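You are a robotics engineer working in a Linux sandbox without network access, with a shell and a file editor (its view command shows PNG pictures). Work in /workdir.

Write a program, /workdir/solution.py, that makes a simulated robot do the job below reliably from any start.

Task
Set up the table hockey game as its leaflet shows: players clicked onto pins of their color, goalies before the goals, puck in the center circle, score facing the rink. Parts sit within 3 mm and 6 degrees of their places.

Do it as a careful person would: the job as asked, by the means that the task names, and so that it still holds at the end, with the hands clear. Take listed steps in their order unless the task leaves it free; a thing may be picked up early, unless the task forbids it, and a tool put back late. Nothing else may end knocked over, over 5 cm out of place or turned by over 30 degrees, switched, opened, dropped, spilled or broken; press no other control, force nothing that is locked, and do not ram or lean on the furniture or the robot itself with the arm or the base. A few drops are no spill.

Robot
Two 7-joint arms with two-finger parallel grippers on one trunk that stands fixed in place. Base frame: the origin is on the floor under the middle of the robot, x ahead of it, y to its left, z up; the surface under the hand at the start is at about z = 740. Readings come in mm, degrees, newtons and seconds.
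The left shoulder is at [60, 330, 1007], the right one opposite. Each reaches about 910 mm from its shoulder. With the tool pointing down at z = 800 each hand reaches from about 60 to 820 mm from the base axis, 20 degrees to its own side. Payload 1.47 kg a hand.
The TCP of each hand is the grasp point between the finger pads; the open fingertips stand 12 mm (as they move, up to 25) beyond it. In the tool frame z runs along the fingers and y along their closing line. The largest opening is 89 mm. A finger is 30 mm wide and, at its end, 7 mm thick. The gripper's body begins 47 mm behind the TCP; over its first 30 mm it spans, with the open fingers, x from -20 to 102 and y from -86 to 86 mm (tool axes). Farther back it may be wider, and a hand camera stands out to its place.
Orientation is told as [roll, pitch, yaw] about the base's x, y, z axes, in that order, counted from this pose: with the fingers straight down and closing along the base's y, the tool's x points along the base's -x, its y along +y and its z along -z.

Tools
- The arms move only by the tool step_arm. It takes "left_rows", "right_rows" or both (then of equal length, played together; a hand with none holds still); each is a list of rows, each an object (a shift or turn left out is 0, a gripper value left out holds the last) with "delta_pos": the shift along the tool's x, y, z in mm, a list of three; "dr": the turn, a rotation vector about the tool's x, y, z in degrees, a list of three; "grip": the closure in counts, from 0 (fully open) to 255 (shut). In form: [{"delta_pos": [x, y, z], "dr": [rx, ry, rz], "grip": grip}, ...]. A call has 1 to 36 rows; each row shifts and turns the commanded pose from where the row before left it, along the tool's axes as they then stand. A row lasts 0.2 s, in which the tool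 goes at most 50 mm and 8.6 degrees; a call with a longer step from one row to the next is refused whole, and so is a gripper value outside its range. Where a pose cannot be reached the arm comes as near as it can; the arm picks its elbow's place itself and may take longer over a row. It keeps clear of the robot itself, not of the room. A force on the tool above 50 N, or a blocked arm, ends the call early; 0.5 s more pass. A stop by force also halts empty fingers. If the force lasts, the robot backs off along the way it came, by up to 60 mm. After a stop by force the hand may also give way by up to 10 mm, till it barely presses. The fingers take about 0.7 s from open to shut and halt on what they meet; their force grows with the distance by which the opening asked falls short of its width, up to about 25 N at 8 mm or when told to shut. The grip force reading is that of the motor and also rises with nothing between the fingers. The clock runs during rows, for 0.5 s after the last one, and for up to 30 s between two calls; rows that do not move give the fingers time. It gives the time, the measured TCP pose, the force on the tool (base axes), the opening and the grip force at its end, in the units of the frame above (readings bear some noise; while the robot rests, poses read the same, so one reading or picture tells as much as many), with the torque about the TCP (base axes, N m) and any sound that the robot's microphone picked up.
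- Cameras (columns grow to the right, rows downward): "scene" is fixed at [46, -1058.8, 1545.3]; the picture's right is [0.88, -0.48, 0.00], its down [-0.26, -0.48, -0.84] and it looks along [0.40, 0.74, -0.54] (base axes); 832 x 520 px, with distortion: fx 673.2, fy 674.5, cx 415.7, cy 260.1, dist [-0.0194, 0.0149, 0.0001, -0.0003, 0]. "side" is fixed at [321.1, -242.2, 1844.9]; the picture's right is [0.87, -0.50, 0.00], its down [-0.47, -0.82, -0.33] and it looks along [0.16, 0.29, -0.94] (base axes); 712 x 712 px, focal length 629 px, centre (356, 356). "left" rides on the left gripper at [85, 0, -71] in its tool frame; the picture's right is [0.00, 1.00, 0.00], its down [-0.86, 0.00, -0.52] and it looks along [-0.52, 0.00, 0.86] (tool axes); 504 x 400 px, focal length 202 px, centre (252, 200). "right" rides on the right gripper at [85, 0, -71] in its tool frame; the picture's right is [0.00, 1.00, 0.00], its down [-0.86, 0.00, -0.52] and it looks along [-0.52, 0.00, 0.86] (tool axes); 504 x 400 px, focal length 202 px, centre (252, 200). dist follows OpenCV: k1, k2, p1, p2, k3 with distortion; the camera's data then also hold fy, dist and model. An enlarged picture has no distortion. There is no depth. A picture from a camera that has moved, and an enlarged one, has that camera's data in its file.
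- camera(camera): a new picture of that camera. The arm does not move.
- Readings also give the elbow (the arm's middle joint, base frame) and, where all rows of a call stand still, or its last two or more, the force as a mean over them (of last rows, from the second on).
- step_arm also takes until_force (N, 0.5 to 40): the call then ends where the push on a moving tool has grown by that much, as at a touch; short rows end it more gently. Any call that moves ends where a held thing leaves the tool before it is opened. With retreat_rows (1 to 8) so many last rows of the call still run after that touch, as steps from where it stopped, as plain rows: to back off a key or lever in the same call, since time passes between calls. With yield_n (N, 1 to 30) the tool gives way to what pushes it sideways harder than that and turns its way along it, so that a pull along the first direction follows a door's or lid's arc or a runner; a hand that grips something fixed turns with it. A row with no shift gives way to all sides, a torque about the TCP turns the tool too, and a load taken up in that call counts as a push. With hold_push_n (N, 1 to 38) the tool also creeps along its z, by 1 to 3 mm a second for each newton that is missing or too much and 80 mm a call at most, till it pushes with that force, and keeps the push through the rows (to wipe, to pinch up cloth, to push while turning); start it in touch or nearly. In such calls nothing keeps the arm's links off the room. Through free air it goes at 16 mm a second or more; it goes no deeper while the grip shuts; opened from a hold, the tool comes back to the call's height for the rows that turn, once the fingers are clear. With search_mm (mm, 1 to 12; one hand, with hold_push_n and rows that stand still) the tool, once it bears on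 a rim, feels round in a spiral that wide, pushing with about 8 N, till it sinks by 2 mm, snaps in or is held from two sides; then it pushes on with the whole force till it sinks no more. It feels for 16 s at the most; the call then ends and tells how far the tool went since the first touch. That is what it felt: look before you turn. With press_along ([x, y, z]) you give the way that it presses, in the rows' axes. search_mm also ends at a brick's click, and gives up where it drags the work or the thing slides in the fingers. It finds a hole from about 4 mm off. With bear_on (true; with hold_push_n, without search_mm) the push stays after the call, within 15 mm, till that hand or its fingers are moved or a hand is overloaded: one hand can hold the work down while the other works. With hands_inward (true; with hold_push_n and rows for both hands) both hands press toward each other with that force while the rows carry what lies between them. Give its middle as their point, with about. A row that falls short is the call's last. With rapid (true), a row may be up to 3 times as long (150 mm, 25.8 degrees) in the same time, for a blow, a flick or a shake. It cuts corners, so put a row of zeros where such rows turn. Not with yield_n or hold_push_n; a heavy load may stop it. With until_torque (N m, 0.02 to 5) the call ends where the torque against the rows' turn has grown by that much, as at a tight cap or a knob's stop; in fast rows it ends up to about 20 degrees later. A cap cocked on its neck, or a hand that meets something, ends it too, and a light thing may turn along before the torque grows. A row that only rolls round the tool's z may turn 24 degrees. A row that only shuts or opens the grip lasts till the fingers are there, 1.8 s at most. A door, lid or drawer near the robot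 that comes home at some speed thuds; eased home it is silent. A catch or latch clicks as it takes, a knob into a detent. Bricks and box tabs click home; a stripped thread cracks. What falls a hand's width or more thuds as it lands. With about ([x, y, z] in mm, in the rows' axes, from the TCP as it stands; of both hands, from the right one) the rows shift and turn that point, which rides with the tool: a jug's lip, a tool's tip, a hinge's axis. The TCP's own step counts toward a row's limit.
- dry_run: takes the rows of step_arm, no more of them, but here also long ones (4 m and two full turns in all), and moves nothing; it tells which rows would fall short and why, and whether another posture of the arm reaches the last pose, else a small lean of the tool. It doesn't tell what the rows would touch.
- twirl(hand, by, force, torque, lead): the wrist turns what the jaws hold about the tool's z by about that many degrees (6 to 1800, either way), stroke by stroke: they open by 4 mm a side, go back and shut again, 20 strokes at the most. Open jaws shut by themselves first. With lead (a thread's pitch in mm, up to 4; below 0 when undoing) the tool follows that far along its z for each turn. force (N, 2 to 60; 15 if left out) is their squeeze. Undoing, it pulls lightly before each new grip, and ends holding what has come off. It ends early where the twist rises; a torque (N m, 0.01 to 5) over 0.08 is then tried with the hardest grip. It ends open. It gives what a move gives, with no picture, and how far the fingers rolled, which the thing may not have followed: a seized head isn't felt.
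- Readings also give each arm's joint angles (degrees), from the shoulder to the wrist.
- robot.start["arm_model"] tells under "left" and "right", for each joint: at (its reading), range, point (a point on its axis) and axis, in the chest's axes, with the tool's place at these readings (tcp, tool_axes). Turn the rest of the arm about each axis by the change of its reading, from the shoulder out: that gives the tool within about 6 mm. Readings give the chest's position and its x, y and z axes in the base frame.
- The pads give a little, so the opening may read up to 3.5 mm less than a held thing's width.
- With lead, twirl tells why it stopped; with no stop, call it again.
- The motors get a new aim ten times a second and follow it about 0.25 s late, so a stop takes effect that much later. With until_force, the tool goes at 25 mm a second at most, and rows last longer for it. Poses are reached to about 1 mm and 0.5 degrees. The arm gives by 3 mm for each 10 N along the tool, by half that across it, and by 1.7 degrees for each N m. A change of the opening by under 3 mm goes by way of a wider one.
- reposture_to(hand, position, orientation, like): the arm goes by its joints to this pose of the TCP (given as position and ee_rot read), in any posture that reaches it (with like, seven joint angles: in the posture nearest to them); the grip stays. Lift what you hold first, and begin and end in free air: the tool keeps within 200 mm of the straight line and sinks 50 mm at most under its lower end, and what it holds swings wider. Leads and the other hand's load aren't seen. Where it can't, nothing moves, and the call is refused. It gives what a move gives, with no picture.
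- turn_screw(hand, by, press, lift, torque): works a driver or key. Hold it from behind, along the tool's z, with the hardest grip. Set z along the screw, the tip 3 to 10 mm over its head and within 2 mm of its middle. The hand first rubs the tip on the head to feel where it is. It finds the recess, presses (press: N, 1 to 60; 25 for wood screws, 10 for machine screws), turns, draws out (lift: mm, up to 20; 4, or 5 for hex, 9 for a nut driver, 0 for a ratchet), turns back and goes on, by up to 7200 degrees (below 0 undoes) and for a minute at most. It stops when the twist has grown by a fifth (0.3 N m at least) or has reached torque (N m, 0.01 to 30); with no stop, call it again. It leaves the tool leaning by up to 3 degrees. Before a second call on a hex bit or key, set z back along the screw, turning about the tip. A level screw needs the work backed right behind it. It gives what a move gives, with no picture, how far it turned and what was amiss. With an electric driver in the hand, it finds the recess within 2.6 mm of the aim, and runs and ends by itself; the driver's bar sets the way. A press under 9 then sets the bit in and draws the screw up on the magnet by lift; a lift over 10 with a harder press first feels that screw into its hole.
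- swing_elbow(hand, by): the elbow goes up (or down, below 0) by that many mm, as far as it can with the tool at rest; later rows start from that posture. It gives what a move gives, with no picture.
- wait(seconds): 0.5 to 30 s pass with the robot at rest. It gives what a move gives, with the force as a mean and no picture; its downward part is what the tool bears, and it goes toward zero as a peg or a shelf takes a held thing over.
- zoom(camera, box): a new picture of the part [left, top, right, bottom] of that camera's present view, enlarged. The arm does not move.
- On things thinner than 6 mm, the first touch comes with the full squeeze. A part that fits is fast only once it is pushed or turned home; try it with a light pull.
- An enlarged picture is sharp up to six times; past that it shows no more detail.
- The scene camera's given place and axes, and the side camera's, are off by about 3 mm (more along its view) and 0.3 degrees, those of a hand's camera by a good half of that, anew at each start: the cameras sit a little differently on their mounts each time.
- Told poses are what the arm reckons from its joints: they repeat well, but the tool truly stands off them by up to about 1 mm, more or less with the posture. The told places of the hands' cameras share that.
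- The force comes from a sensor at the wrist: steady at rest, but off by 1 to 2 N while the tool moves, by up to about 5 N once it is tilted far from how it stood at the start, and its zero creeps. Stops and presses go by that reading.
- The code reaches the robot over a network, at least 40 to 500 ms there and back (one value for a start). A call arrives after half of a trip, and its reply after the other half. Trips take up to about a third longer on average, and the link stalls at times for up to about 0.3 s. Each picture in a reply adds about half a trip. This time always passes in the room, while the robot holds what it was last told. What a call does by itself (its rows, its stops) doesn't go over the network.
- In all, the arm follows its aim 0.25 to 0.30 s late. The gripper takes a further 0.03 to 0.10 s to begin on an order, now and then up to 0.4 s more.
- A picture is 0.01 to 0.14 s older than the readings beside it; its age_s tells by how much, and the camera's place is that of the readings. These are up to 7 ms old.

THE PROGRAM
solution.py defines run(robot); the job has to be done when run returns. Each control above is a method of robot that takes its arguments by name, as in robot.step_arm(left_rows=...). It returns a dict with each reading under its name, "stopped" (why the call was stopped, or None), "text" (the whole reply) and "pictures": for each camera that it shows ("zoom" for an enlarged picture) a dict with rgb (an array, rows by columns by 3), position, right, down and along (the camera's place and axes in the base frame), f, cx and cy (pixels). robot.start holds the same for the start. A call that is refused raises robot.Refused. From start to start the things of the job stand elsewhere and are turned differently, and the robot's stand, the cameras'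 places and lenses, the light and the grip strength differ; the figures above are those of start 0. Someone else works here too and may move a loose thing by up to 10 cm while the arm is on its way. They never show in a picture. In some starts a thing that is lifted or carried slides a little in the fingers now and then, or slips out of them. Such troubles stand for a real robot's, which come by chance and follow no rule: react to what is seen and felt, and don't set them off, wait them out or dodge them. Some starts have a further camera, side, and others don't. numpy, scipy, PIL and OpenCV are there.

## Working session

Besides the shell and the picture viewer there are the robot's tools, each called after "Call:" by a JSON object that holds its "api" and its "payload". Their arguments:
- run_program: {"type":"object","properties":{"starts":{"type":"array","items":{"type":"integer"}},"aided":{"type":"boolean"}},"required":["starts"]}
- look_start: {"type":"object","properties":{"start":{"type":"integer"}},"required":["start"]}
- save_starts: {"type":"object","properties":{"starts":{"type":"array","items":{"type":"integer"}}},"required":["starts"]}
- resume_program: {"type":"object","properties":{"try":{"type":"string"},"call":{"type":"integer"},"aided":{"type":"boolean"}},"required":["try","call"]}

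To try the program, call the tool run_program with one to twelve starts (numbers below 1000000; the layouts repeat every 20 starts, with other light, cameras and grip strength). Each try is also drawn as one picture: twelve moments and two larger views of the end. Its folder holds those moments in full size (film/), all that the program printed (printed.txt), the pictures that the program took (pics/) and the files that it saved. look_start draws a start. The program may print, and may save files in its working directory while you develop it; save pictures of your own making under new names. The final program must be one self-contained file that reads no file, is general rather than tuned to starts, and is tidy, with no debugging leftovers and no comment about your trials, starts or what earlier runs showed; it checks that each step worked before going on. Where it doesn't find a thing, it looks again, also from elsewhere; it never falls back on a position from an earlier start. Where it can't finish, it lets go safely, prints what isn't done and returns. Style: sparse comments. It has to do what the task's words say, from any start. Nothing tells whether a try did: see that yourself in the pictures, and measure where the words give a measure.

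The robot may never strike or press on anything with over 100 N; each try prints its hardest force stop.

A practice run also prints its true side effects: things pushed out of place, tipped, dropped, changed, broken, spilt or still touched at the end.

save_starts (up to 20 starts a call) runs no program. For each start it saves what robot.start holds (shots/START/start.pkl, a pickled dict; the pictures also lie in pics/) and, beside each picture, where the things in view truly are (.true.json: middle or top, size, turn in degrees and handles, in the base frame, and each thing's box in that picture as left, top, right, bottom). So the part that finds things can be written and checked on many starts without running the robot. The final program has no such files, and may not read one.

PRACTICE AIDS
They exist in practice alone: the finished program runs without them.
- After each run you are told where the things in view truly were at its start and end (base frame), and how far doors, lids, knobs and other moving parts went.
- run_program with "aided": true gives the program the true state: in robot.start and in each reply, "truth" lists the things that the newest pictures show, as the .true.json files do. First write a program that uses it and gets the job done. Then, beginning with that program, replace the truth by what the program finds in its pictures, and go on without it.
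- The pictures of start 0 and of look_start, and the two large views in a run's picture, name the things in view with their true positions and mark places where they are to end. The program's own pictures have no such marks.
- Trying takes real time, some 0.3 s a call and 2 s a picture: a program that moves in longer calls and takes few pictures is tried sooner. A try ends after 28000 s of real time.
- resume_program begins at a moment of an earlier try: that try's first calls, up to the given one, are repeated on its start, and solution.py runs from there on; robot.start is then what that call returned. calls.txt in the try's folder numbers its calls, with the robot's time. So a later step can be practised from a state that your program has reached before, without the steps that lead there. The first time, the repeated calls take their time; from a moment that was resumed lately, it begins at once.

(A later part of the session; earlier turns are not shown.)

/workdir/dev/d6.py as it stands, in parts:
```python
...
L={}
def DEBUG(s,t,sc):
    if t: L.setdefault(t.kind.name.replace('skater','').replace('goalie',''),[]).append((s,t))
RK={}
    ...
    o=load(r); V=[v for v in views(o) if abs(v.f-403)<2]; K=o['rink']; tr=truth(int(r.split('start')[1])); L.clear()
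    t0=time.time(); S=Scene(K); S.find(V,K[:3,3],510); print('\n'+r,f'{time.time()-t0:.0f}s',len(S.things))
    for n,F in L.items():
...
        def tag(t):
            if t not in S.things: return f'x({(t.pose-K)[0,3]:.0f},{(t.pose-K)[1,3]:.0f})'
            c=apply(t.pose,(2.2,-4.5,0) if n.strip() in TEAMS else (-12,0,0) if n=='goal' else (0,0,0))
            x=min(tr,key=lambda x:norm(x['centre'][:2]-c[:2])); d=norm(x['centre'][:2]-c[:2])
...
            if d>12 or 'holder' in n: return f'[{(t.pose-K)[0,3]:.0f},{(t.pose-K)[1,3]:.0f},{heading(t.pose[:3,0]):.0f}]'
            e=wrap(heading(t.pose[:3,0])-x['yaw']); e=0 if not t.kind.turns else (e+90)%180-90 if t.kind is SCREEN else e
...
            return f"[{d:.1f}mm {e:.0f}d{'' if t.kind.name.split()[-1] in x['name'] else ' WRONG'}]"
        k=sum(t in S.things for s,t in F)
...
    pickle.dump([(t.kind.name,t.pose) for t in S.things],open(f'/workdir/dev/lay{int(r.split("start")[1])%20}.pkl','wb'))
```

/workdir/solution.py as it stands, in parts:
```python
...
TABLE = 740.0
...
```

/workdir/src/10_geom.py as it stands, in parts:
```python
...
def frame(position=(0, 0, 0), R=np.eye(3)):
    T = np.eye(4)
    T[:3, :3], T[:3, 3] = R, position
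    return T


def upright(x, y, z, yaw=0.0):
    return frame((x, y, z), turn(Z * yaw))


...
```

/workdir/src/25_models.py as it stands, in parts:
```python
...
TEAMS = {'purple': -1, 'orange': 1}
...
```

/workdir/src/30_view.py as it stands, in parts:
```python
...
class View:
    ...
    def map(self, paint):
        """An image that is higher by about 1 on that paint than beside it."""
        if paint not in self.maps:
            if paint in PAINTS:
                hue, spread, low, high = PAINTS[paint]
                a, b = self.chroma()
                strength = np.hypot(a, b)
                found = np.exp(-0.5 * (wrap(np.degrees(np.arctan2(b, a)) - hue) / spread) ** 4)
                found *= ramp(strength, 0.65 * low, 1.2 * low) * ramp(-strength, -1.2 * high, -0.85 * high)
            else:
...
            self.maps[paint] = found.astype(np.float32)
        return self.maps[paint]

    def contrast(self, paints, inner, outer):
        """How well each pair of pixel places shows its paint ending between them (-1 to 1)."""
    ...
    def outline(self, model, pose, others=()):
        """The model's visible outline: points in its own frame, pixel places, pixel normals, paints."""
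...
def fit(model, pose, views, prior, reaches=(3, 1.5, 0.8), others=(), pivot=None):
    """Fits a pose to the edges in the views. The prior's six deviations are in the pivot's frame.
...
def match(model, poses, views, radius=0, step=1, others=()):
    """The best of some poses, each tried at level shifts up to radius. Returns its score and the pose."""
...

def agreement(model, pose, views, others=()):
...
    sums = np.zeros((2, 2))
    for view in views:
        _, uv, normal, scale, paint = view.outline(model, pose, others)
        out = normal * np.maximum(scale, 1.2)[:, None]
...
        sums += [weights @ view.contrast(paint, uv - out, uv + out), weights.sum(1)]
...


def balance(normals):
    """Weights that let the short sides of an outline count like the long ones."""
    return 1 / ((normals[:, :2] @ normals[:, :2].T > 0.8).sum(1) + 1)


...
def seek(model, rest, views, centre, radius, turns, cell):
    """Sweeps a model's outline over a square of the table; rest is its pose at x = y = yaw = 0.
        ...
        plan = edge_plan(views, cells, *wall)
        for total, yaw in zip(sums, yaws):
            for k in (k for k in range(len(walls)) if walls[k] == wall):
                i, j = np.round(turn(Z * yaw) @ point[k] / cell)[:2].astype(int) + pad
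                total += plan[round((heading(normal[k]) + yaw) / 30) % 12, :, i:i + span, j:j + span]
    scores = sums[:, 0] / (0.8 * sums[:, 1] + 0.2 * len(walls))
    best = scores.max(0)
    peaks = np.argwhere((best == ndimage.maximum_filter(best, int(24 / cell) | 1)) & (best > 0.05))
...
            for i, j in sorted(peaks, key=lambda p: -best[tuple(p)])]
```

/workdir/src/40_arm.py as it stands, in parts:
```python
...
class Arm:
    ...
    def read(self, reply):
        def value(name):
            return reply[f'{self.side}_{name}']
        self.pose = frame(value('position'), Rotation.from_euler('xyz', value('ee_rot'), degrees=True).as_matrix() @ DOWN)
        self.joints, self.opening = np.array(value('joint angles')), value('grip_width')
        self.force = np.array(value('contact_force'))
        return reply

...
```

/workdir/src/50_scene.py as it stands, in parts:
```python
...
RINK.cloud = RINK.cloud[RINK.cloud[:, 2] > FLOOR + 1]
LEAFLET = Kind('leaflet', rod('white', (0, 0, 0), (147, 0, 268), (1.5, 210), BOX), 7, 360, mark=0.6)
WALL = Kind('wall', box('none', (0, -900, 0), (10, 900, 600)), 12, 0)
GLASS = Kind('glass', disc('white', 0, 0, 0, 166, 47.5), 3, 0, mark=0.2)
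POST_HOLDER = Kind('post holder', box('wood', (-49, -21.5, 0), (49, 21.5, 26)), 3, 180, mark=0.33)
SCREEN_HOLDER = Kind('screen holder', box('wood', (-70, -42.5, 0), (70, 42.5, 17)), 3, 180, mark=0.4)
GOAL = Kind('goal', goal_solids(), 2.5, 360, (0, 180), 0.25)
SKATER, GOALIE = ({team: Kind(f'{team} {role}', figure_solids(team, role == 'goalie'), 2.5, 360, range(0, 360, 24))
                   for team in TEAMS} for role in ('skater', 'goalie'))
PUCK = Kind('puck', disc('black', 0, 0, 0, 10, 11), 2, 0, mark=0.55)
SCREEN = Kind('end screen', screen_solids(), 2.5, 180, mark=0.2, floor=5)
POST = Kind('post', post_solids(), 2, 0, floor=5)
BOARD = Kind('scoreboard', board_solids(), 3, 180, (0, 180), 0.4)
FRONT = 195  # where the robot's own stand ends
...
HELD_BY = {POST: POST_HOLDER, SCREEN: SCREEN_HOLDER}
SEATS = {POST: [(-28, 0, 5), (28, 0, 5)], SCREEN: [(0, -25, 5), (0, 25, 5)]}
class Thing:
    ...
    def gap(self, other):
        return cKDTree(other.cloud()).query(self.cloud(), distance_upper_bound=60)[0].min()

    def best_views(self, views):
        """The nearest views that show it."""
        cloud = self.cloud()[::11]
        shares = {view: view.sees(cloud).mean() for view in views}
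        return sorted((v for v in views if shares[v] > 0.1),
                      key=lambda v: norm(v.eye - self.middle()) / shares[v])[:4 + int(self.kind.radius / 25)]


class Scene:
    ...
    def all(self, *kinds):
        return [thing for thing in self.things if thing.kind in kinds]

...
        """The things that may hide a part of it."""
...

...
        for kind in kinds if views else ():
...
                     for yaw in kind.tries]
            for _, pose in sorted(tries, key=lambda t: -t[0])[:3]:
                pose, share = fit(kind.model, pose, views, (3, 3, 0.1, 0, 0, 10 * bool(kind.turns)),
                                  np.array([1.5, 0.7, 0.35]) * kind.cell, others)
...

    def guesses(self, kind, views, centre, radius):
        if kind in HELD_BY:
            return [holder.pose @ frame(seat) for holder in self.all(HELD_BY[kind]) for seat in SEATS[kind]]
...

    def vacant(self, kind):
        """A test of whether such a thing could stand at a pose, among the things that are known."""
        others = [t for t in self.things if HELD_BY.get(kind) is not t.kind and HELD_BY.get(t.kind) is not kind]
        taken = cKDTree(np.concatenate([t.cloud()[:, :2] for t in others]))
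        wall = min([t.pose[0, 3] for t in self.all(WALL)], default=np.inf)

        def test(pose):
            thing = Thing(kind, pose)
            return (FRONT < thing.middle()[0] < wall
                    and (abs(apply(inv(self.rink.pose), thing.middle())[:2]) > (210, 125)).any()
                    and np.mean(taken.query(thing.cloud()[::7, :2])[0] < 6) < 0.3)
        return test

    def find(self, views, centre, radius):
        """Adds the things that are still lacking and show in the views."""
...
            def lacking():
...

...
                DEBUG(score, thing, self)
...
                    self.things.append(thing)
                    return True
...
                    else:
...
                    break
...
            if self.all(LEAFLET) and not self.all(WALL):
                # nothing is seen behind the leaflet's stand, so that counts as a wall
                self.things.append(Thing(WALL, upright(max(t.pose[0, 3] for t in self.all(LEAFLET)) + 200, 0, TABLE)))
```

```bash
cd /workdir && python3 - <<'EOF'
s=open('src/30_view.py').read()
s=s.replace("""                found = np.log2(cv2.GaussianBlur(self.rgb.max(2), (0, 0), 0.6) + 4) * (-2.6 if paint == 'black' else 2.6)""",
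"""                grey = self.rgb.min(2) if paint == 'white' else self.rgb.max(2)
                found = np.log2(cv2.GaussianBlur(grey, (0, 0), 0.6) + 4) * (-2.6 if paint == 'black' else 2.6)""")
a=s.index("def agreement("); b=s.index("def balance(")
s=s[:a]+'''def agreement(model, pose, views, others=()):
    """How well the views show the outline (up to 1), and the sum of the evidence for it."""
    sums = np.zeros((2, 2))
    for view in views:
        _, uv, normal, scale, paint = view.outline(model, pose, others)
        out = normal * np.maximum(scale, 1.2)[:, None]
        weights = np.sqrt(balance(normal)) * [paint == paint, paint == model.paint[0]]
        sums += [weights @ view.contrast(paint, uv - out, uv + out), weights.sum(1)]
    whole, main = sums[0] / np.maximum(sums[1], (6, 2))
    return min(whole, 1.5 * main), sums[0, 0] - 0.25 * sums[1, 0]


'''+s[b:]
s=s.replace("return [(best[i,j],upright(*cells[i + pad, j + pad], yaws[scores[:, i, j].argmax()]) @ rest)\n","return [upright(*cells[i + pad, j + pad], yaws[scores[:, i, j].argmax()]) @ rest\n")
open('src/30_view.py','w').write(s)

s=open('src/50_scene.py').read()
a=s.index("# kinds that are sought"); b=s.index("HELD_BY = ")
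s=s[:a]+'''# kinds that are sought together, and how many such things there are
STOCK = {(LEAFLET,): 2, (SCREEN_HOLDER,): 1, (SCREEN,): 2, (POST_HOLDER,): 1, (POST,): 2, (GOAL,): 2,
         **{(SKATER[team], GOALIE[team]): 6 for team in TEAMS}, (BOARD,): 1, (PUCK,): 1, (GLASS,): 1}
'''+s[b:]
s=s.replace("7, 360, mark=0.45)","7, 360, mark=0.6)").replace("47.5), 3, 0, mark=0.25)","47.5), 3, 0, mark=0.2)").replace("3, 180, (0, 180))","3, 180, (0, 180), 0.4)")
s=s.replace("(49, 21.5, 26)), 3, 180, mark=0.4)","(49, 21.5, 26)), 3, 180, mark=0.33)")
a=s.index("    def recognise("); b=s.index("    def vacant(")
s=s[:a]+'''    def recognise(self, kinds, guess, views, skip=None):
        """The kind and pose near a guess that agree best with the views: score, thing."""
        views, found = Thing(kinds[0], guess).best_views(views), [(0, 0, None)]
        for kind in kinds if views else ():
            others = self.blockers(Thing(kind, guess), skip)
            tries = [match(kind.model, [guess @ upright(0, 0, 0, yaw)], views, kind.cell, kind.cell)
                     for yaw in kind.tries]
            for _, pose in sorted(tries, key=lambda t: -t[0])[:3]:
                pose, share = fit(kind.model, pose, views, (3, 3, 0.1, 0, 0, 10 * bool(kind.turns)),
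                                  np.array([1.5, 0.7, 0.35]) * kind.cell, others)
                score, evidence = agreement(kind.model, pose, views, others)
                found.append((evidence + 1e3, min(score, share + 0.1), Thing(kind, pose)))
        return max(found, key=lambda f: f[0])[1:]

    def guesses(self, kind, views, centre, radius):
        if kind in HELD_BY:
            return [holder.pose @ frame(seat) for holder in self.all(HELD_BY[kind]) for seat in SEATS[kind]]
        radius += 0.8 * kind.radius * (kind in (LEAFLET, GLASS))
        return seek(kind.model, kind.stand, views, centre, radius, kind.turns, kind.cell)

'''+s[b:]
s=s.replace('''    def blockers(self, thing):
        """The things that may hide a part of it."""
        return [(other.kind.model, other.pose) for other in self.things if other is not thing
                and other.kind not in (GLASS, WALL) and other.gap(thing) < 35]''','''    def blockers(self, thing, skip=None):
        """The things that may hide a part of it."""
        return [(other.kind.model, other.pose) for other in self.things if other not in (thing, skip)
                and other.kind not in (GLASS, WALL) and other.gap(thing) < 30]''')
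a=s.index("    def find(self")
s=s[:a]+'''    def find(self, views, centre, radius):
        """Adds the things that are still lacking and show in the views."""
        for kinds, count in STOCK.items():
            def lacking():
                return len(self.all(*kinds)) < count

            def take(score, thing, mark):
                DEBUG(score, thing, self)
                if thing and score > mark and lacking() and self.vacant(thing.kind)(thing.pose):
                    self.things.append(thing)
                    return True
            doubtful, vacant = [], self.vacant(kinds[0])
            for guess in self.guesses(kinds[0], views, centre, radius) if lacking() else ():
                if vacant(guess):
                    found = self.recognise(kinds, guess, views)
                    if take(*found, kinds[0].mark + 0.15):
                        vacant = self.vacant(kinds[0])
                    else:
                        doubtful.append(found)
                if len(doubtful) > 10 or not lacking():
                    break
            for found in sorted(doubtful, key=lambda f: -f[0]):
                take(*found, kinds[0].mark)
            if self.all(LEAFLET) and not self.all(WALL):
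                # nothing is seen behind the leaflet's stand, so that counts as a wall
                self.things.append(Thing(WALL, upright(max(t.pose[0, 3] for t in self.all(LEAFLET)) + 200, 0, TABLE)))
'''
open('src/50_scene.py','w').write(s)
s=open('dev/d6.py').read()
s=s.replace("'rank',max([i for i,t in enumerate(RK[n]) if t in S.things],default=-1),","")
s=s.replace("    for n,F in L.items():\n","    for n,F in L.items():\n        F=sorted({id(t):(s,t) for s,t in F}.values(),key=lambda f:-f[0])\n")
s=s.replace("""print('  ',n,' '.join(f'{s:.2f}{tag(t)}' for i,(s,t) in enumerate(F) if t in S.things or i<k+1))""","""print('',n[:9],len(F),' '.join(f'{s:.2f}{tag(t)}' for i,(s,t) in enumerate(F) if t in S.things or i<k+1),end=';')""")
s=s.replace("print(r,f'","print('\\n'+r,f'").replace("            if d>12 or","            if d>12 and n=='orange ': return ''\n            if d>12 or").replace("            return f\"[{d:.1f}mm","            if d<2.5 and abs(e)<5 and t.kind.name.split()[-1] in x['name']: return '+'\n            return f\"[{d:.1f}mm")
open('dev/d6.py','w').write(s)
EOF
cd dev; (python3 d6.py 016_start44 016_start34 015_start30 > a.txt &  python3 d6.py 016_start36 016_start23 015_start24 > b.txt; wait); cat a.txt b.txt
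```

```text
016_start44 54s 27
 leaflet 2 0.97[217,16,0] 0.87[204,-684,-0]; screen ho 1 0.58[78,316,90]; end scree 2 0.63+ 0.50+; post hold 1 0.56[112,-316,81]; post 2 0.72+ 0.70+; goal 2 0.60+ 0.59+; purple  6 0.61+ 0.59+ 0.58+ 0.56+ 0.53+ 0.52+; orange  6 0.64 0.64 0.56 0.56+ 0.56 0.55+; scoreboar 1 0.73+; puck 1 1.00+; glass 1 0.39[99,-526,-0];
016_start34 54s 27
 leaflet 2 1.00[176,81,1] 0.99[204,-684,0]; screen ho 1 0.66[99,324,94]; end scree 2 0.71+ 0.62+; post hold 11 0.46[163,-306,90] 0.31x(136,-334); post 2 0.78+ 0.70+; goal 2 0.55+ 0.54+; purple  6 0.65+ 0.59+ 0.57+ 0.52+ 0.52+ 0.47+; orange  6 0.66 0.63 0.58+ 0.58 0.56 0.54+; scoreboar 11 0.47+ 0.31x(-230,63); puck 1 0.75+; glass 1 0.45[102,-528,-0];
015_start30 40s 27
 leaflet 10 1.00[208,66,-2] 0.67[-53,468,90] 0.67x(-43,468); screen ho 1 0.61[129,312,93]; end scree 2 0.67+ 0.60+; post hold 1 0.58[182,-240,88]; post 2 0.67[2.5mm 0d] 0.58[2.9mm 0d]; goal 2 0.48+ 0.45+; purple  6 0.52+ 0.48+ 0.47+ 0.46+ 0.46+ 0.46+; orange  6 0.60 0.57 0.56 0.52 0.50+ 0.50+; scoreboar 1 0.58+; puck 1 0.96+; glass 9 0.31[253,-519,0] 0.29x(-35,-530);
016_start36 54s 27
 leaflet 2 0.88[207,-685,0] 0.86[183,58,-2]; screen ho 1 0.60[70,322,80]; end scree 2 0.71+ 0.67+; post hold 1 0.65[190,-267,117]; post 2 0.62+ 0.55+; goal 2 0.65+ 0.55+; purple  6 0.70+ 0.62+ 0.61+ 0.61+ 0.57+ 0.54+; orange  6 0.68 0.65 0.63 0.60+ 0.58 0.49+; scoreboar 1 0.75+; puck 1 0.93+; glass 1 0.38[101,-527,0];
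016_start23 59s 27
 leaflet 2 0.98[205,-685,-0] 0.93[202,26,-4]; screen ho 1 0.63[110,318,84]; end scree 2 0.71+ 0.59+; post hold 1 0.53[135,-335,90]; post 2 0.70+ 0.69+; goal 2 0.58+ 0.45+; purple  16 0.67+ 0.57+ 0.51+ 0.50+ 0.45+ 0.45+ 0.08x(-52,-491); orange  6 0.70[2.6mm -0d] 0.64+ 0.64 0.64 0.61 0.57; scoreboar 1 0.71+; puck 1 0.99+; glass 1 0.50[103,-529,-0];
015_start24 44s 26
 leaflet 5 0.96[216,16,0] 0.77[250,-585,72] 0.46x(431,-390); screen ho 1 0.60[78,315,90]; end scree 2 0.66+ 0.51+; post hold 1 0.67[112,-316,81]; post 2 0.71+ 0.66+; goal 2 0.65+ 0.57+; purple  6 0.66+ 0.58+ 0.54+ 0.54+ 0.52+ 0.50+; orange  16 0.71 0.66 0.61 0.60+ 0.60 0.01x(175,-376); scoreboar 1 0.82+; puck 1 0.99+; glass 11 0.32[-36,-531,0] 0.25x(-17,510);
```

```bash
cd /workdir; ls; ls src dev runs; wc -l src/*; cat src/10_geom.py src/20_solids.py src/25_models.py
```

```text
dev
my
pics
runs
shots
solution.py
src
start0
dev:
RK.pkl
a.txt
b.txt
bias.py
build.py
col.py
d1.py
d2.py
d3.py
d4.py
d5.py
d6.py
exp1.py
exp2.py
exp3.py
fig1.py
figP.pkl
goal1.py
hand1.py
hook.py
lay0.pkl
lay10.pkl
lay14.pkl
lay16.pkl
lay3.pkl
lay4.pkl
lay8.pkl
lib.py
rest1.py
rink1.py
rink2.py
s0.py
s1.py
v1.py

runs:
002_start1
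003_start0
004_start0
005_start0
006_start0
007_start0
008_start0
008_start13
008_start2
008_start3
008_start4
008_start5
009_start0
010_start1
011_start1
012_start1
013_start1
014_start1
015_start20
015_start24
015_start28
015_start30
016_start23
016_start34
016_start36
016_start44

src:
10_geom.py
20_solids.py
25_models.py
30_view.py
40_arm.py
50_scene.py
   77 src/10_geom.py
  122 src/20_solids.py
   85 src/25_models.py
  255 src/30_view.py
  137 src/40_arm.py
  131 src/50_scene.py
  807 total
"""Sets up the table hockey game in the order of its leaflet.

Parts are found in the hand cameras' pictures by fitting the outlines of small solid models.
Lengths are in mm, angles in degrees, poses are 4x4 matrices in the base frame.
"""
import math
from itertools import islice, product

import cv2
import numpy as np
from scipy import ndimage
from scipy.spatial import cKDTree
from scipy.spatial.transform import Rotation

TABLE = 740.0
X, Y, Z = np.eye(3)
inv = np.linalg.inv
norm = np.linalg.norm


# ---------------------------------------------------------------- geometry

def unit(v):
    return v / (norm(v, axis=-1, keepdims=True) + 1e-12)


def wrap(angle):
    return (angle + 180) % 360 - 180


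def turn(vector):
    return Rotation.from_rotvec(vector, degrees=True).as_matrix()


def turn_of(R):
    return Rotation.from_matrix(R).as_rotvec(degrees=True)


def frame(position=(0, 0, 0), R=np.eye(3)):
    T = np.eye(4)
    T[:3, :3], T[:3, 3] = R, position
    return T


def upright(x, y, z, yaw=0.0):
    return frame((x, y, z), turn(Z * yaw))


def shifted(T, shift):
    return frame(T[:3, 3] + shift, T[:3, :3])


def nudged(T, step):
    """Shifts a pose by step[:3] and turns it about its own origin by step[3:]."""
    return frame(T[:3, 3] + step[:3], turn(step[3:]) @ T[:3, :3])


def offset(A, B):
    return np.r_[A[:3, 3] - B[:3, 3], turn_of(A[:3, :3] @ B[:3, :3].T)]


def apply(T, points):
    return np.asarray(points, float) @ T[:3, :3].T + T[:3, 3]


def heading(v):
    return math.degrees(math.atan2(v[1], v[0]))


def lean(T):
    return math.degrees(math.acos(np.clip(T[2, 2], -1, 1)))


def grid(*axes):
    return np.stack(np.meshgrid(*axes, indexing='ij'), -1)


# ---------------------------------------------------------------- solid models

BALL, ROD, BOX = range(3)


def ball(paint, centre, radii):
    return [(BALL, paint, np.array(centre, float), np.diag(np.ones(3) * radii))]


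def box(paint, low, high):
    low, high = np.array(low, float), np.array(high, float)
    return [(BOX, paint, (low + high) / 2, np.diag(abs(high - low) / 2))]


def rod(paint, a, b, radii, shape=ROD):
    a, b = np.array(a, float), np.array(b, float)
    along = unit(b - a)
    u = unit(np.cross(Y if abs(along[1]) < 0.9 else Z, along))
    ru, rv = np.ones(2) * radii
    return [(shape, paint, (a + b) / 2, np.c_[u * ru, np.cross(along, u) * rv, (b - a) / 2])]


def disc(paint, x, y, low, high, radius):
    return rod(paint, (x, y, low), (x, y, high), radius)


def limb(paint, joints, radius):
    return sum([ball(paint, p, radius) for p in joints]
               + [rod(paint, a, b, radius) for a, b in zip(joints, joints[1:])], [])


class Model:
    """A body made of stretched unit balls, rods and boxes, each with its paint."""

    def __init__(self, solids, step=1.5):
        self.shape, self.paint, self.centre, self.axes = map(np.array, zip(*solids))
        self.to_unit = inv(self.axes)
        seeds = []
        for i, (shape, size) in enumerate(zip(self.shape, norm(self.axes, axis=1))):
            def spread(length):
                n = int(np.clip(length / step, 2, 48))
                return (np.arange(n) + 0.5) / n * 2 - 1
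            ring = np.pi * spread(2 * np.pi * size[0])
            if shape == BALL:
                seeds += [(i, 1, math.cos(a), math.sin(a), 0, 0, 0, 0) for a in ring]
            elif shape == ROD:
                for end in (-1, 1) if size[2] > 0.2 else (1,):
                    seeds += [(i, 0, math.cos(a), math.sin(a), end, -math.sin(a), math.cos(a), 0) for a in ring]
                    seeds += [(i, 2, end, 0, h, 0, 0, 1) for h in spread(2 * size[2]) if size[2] > 0.2]
            else:
                for k, a, b in product(range(3), (-1, 1), (-1, 1)):
                    seeds += [(i, 0, *np.roll((h, a, b), k), *np.roll(X, k)) for h in spread(2 * size[k])
                              if size[k] > 0.6]
        seeds = np.array(seeds)
        self.owner, self.sort = seeds[:, :2].T.astype(int)
        self.seed, self.tangent = seeds[:, 2:5], seeds[:, 5:]

    def cast(self, eye, rays):
        """Distance to the first solid along each ray, and its index (-1 for none)."""
        depth = np.full((len(self.shape), len(rays)), np.inf, np.float32)
        origins = np.einsum('kij,kj->ki', self.to_unit, eye - self.centre)[..., None]
        with np.errstate(all='ignore'):
            for shape in set(self.shape):
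                k = self.shape == shape
                o, d = origins[k], self.to_unit[k] @ rays.T
                n = (3, 2, 0)[shape]
                near, far = 0.0, np.inf
                if n:
                    a, b = (d[:, :n] ** 2).sum(1), (d[:, :n] * o[:, :n]).sum(1)
                    root = np.sqrt(b * b - a * ((o[:, :n] ** 2).sum(1) - 1))
                    near, far = (-b - root) / a, (-b + root) / a
                for j in range(n, 3):
                    mid, half = -o[:, j] / d[:, j], 1 / abs(d[:, j])
                    near, far = np.maximum(near, mid - half), np.minimum(far, mid + half)
                depth[k] = np.where((near < far) & (near > 0), near, np.inf)
        first = depth.min(0)
        return first, np.where(np.isfinite(first), depth.argmin(0), -1)

    def outline(self, eye):
        """Points where one paint ends as seen from the eye: point, outward normal, paint, paint beyond."""
        i, point, tangent = self.owner, self.seed.copy(), self.tangent.copy()
        e = np.einsum('kij,kj->ki', self.to_unit, eye - self.centre)[i]
        k = self.sort == 1
        far = np.maximum(norm(e[k], axis=1, keepdims=True), 1.001)
        u = unit(np.cross(e[k], (0.31, 0.95, 0.04)))
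        v = np.cross(unit(e[k]), u)
        c, s = point[k, :1], point[k, 1:2]
        point[k] = e[k] / far ** 2 + np.sqrt(1 - far ** -2) * (c * u + s * v)
        tangent[k] = c * v - s * u
        k = self.sort == 2
        a = np.arctan2(e[k, 1], e[k, 0]) + point[k, 0] * np.arccos(1 / np.maximum(norm(e[k, :2], axis=1), 1))
        point[k, 0], point[k, 1] = np.cos(a), np.sin(a)
        point = self.centre[i] + np.einsum('nij,nj->ni', self.axes[i], point)
        normal = unit(np.cross(np.einsum('nij,nj->ni', self.axes[i], tangent), point - eye))
        depth, hit = self.cast(eye, unit(np.r_[point - 0.25 * normal, point + 0.25 * normal] - eye))
        depth, hit = depth.reshape(2, -1), hit.reshape(2, -1)
        flip = hit[0] != i
        own, other = np.where(flip, hit[::-1], hit)
        paint = np.r_[self.paint, ['']]
        keep = (own == i) & (paint[other] != paint[i]) & \
               (np.where(flip, depth[0], depth[1]) > norm(point - eye, axis=1) - 1.5)
        normal[flip] *= -1
        return point[keep], normal[keep], paint[i[keep]]

    def cloud(self, step):
        """Points on the surface, about a step apart."""
        clouds = []
        for shape, centre, axes in zip(self.shape, self.centre, self.axes):
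            u = grid(*[np.linspace(-1, 1, 2 + int(2 * s / step)) for s in norm(axes, axis=0)]).reshape(-1, 3)
            u = u[abs(u).max(1) == 1]
            n = (3, 2, 1)[shape]
            u[:, :n] /= np.maximum(norm(u[:, :n], axis=1, keepdims=True), 1)
            clouds.append(centre + u @ axes.T)
        return np.concatenate(clouds)

    def distance(self, points):
        """How far each point is from the boxes round the solids; below 0 inside."""
        size = norm(self.axes, axis=1)[..., None]
        out = (abs(self.to_unit @ (points.T - self.centre[..., None])) - 1) * size
        return (norm(np.maximum(out, 0), axis=1) + np.minimum(out.max(1), 0)).min(0)


FLOOR, BOARDS = 16.0, 40.0
PINS = [(126, 0), (92, 58), (92, -58), (43, 0), (-34, 74), (-34, -74)]  # orange; purple is mirrored
TEAMS = {'purple': -1, 'orange': 1}
GOAL_LINE, SLOT, HOLE = 155, 201, (40, 116)


def rink_solids():
    solids = box('none', (-192, -107, 0), (192, 107, FLOOR)) + disc('blue', 0, 0, FLOOR, FLOOR + 0.05, 3.8)
    for team, s in TEAMS.items():
        solids += box('wood', (-210, s * 107, 0), (210, s * 125, BOARDS))
        solids += box('wood', (s * 192, -125, 0), (s * 210, 125, BOARDS))
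        solids += box('blue', (s * 64 - 0.65, -107, FLOOR), (s * 64 + 0.65, 107, FLOOR + 0.05))
        solids += box('red', (-0.75, s * 25, FLOOR), (0.75, s * 107, FLOOR + 0.05))
        solids += box('red', (s * GOAL_LINE - 0.3, -95, FLOOR), (s * GOAL_LINE + 0.3, 95, FLOOR + 0.05))
        solids += box('black', (s * SLOT - 2.1, -55.2, BOARDS), (s * SLOT + 2.1, 55.2, BOARDS + 0.05))
        solids += disc('black', s * HOLE[0], HOLE[1], BOARDS, BOARDS + 0.05, 5.2)
        for x, y in PINS:
            solids += disc(team, s * x, y, FLOOR, FLOOR + 0.05, 8.9) + disc('none', s * x, y, FLOOR, FLOOR + 8, 1.5)
        for t in (-1, 1):
            solids += disc('none', s * GOAL_LINE, t * 30, FLOOR, FLOOR + 8, 1.5)
            solids += rod('none', (s * 162, t * 115, 20), (s * 200, t * 77, 20), (19.9, 8), BOX)
    return solids


def figure_solids(team, goalie):
    trim = 'white' if team == 'orange' else 'green'
    solids = (disc(team, 0, 0, 0, 11.6, 10.6) + ball(team, (0, 0, 40.7), (8.7, 6.9, 9.9))
              + ball('wood', (0, -0.8, 54.9), 6.2) + ball(team, (0, 0.1, 58.6), (7.1, 7.1, 5))
              + ball('white', (0, -6.9, 53), 2.65) + disc(trim, 0, 0, 33.5, 33.8, (8.25, 6.5))
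              + limb(team, [(8.45, 0.4, 45.6), (10.5, -2, 38.2), (3.1, -7.7, 33.2)], 3)
              + limb(team, [(-8.45, 0.4, 45.6), (-10.5, -2, 38.2), (-2.9, -7.8, 39.2)], 3)
              + rod('wood', (-3.8, -8.8, 41.2), (8.2, -14.6, 3.3), (0.85, 1.15), BOX)
              + rod('wood', (8.2, -14.6, 3.3), (16.3, -15.6, 2.8), (0.5, 1.3), BOX))
    for s, ankle in ((1, (5.9, 3.3, 12.5)), (-1, (-6.1, -2.8, 13))):
        solids += ball('wood', (s * 6.1, 0.2, 62.6), (2.25, 1.5, 2.5))
        if goalie:
            solids += ball('white', (s * 12.4, -5.8, 35.6), (4.2, 3.5, 5))
            solids += box('white', (s * 1.1, -6, 12.5), (s * 9.5, 4, 31))
        else:
            solids += limb('black', [(s * 4.35, 1.6, 31.3), (s * 4.85, -1.75, 23.9)], 3.7)
            solids += limb(trim, [(s * 4.85, -1.75, 23.9), ankle], 2.55)
    return solids


def goal_solids():
    half = [(0, 30, 5), (0, 30, 31), (0, 28.65, 34.15), (0, 25.5, 35.5)]
    solids = limb('red', half + [(x, -y, z) for x, y, z in half[::-1]], 2.7) + box('red', (-29, -31.5, 0), (-26, 31.5, 3))
    for y in (-30, 30):
        solids += disc('red', 0, y, 0, 11, 4.7) + box('red', (-29, y - 1.5, 0), (0, y + 1.5, 3))
    for y in (-30, -10, 10, 30):
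        solids += rod('none', (-3, y, 35), (-16, y, 31), 0.2) + rod('none', (-16, y, 31), (-28, y, 3), 0.2)
    return solids


def board_solids():
    return box('black', (-60, -11, 0), (60, 11, 46)) + sum(
        (rod('yellow', (x, -11, 17.6), (x, -11.1, 17.6), (8.9, 12.1)) for x in (-29, 29)), [])


def screen_solids():
    return box('blue', (-55, -3, 60), (55, 3, 66)) + box('steel', (-54, -2, 0), (54, 2, 60))


def post_solids():
    return disc('steel', 0, 0, 0, 99.7, 5) + disc('white', 0, 0, 99.7, 100, 5)


def finger_tip(opening):
    """How far the fingertips stand beyond the TCP."""
    return math.sqrt(55 ** 2 - (opening / 2 - 8.9) ** 2) - 30


def hand_solids(opening):
    y, tip = opening / 2, finger_tip(opening)
    solids = (box('none', (-22, -53, -50), (22, 53, -90)) + box('none', (-38, -53, -90), (38, 53, -150))
              + box('none', (-57, -30, -85), (0, 30, -125)) + box('none', (-52, -52, -150), (52, 52, -300))
              + box('none', (75, -13, -72), (111, 13, -103)) + box('none', (30, -13, -95), (90, 13, -130)))
    for s in (-1, 1):
        solids += box('none', (-15.5, s * y, tip), (15.5, s * (y + 7), tip - 50))
        solids += box('none', (-11, s * y, tip - 10), (11, s * (y + 14), tip - 50))
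        solids += rod('none', (0, s * (y + 12), tip - 44), (0, s * (0.7 * y + 45), tip - 77), (17, 9), BOX)
        solids += box('none', (-12, s * 40, tip - 72), (12, s * (0.7 * y + 53), tip - 95))
    return solids
```

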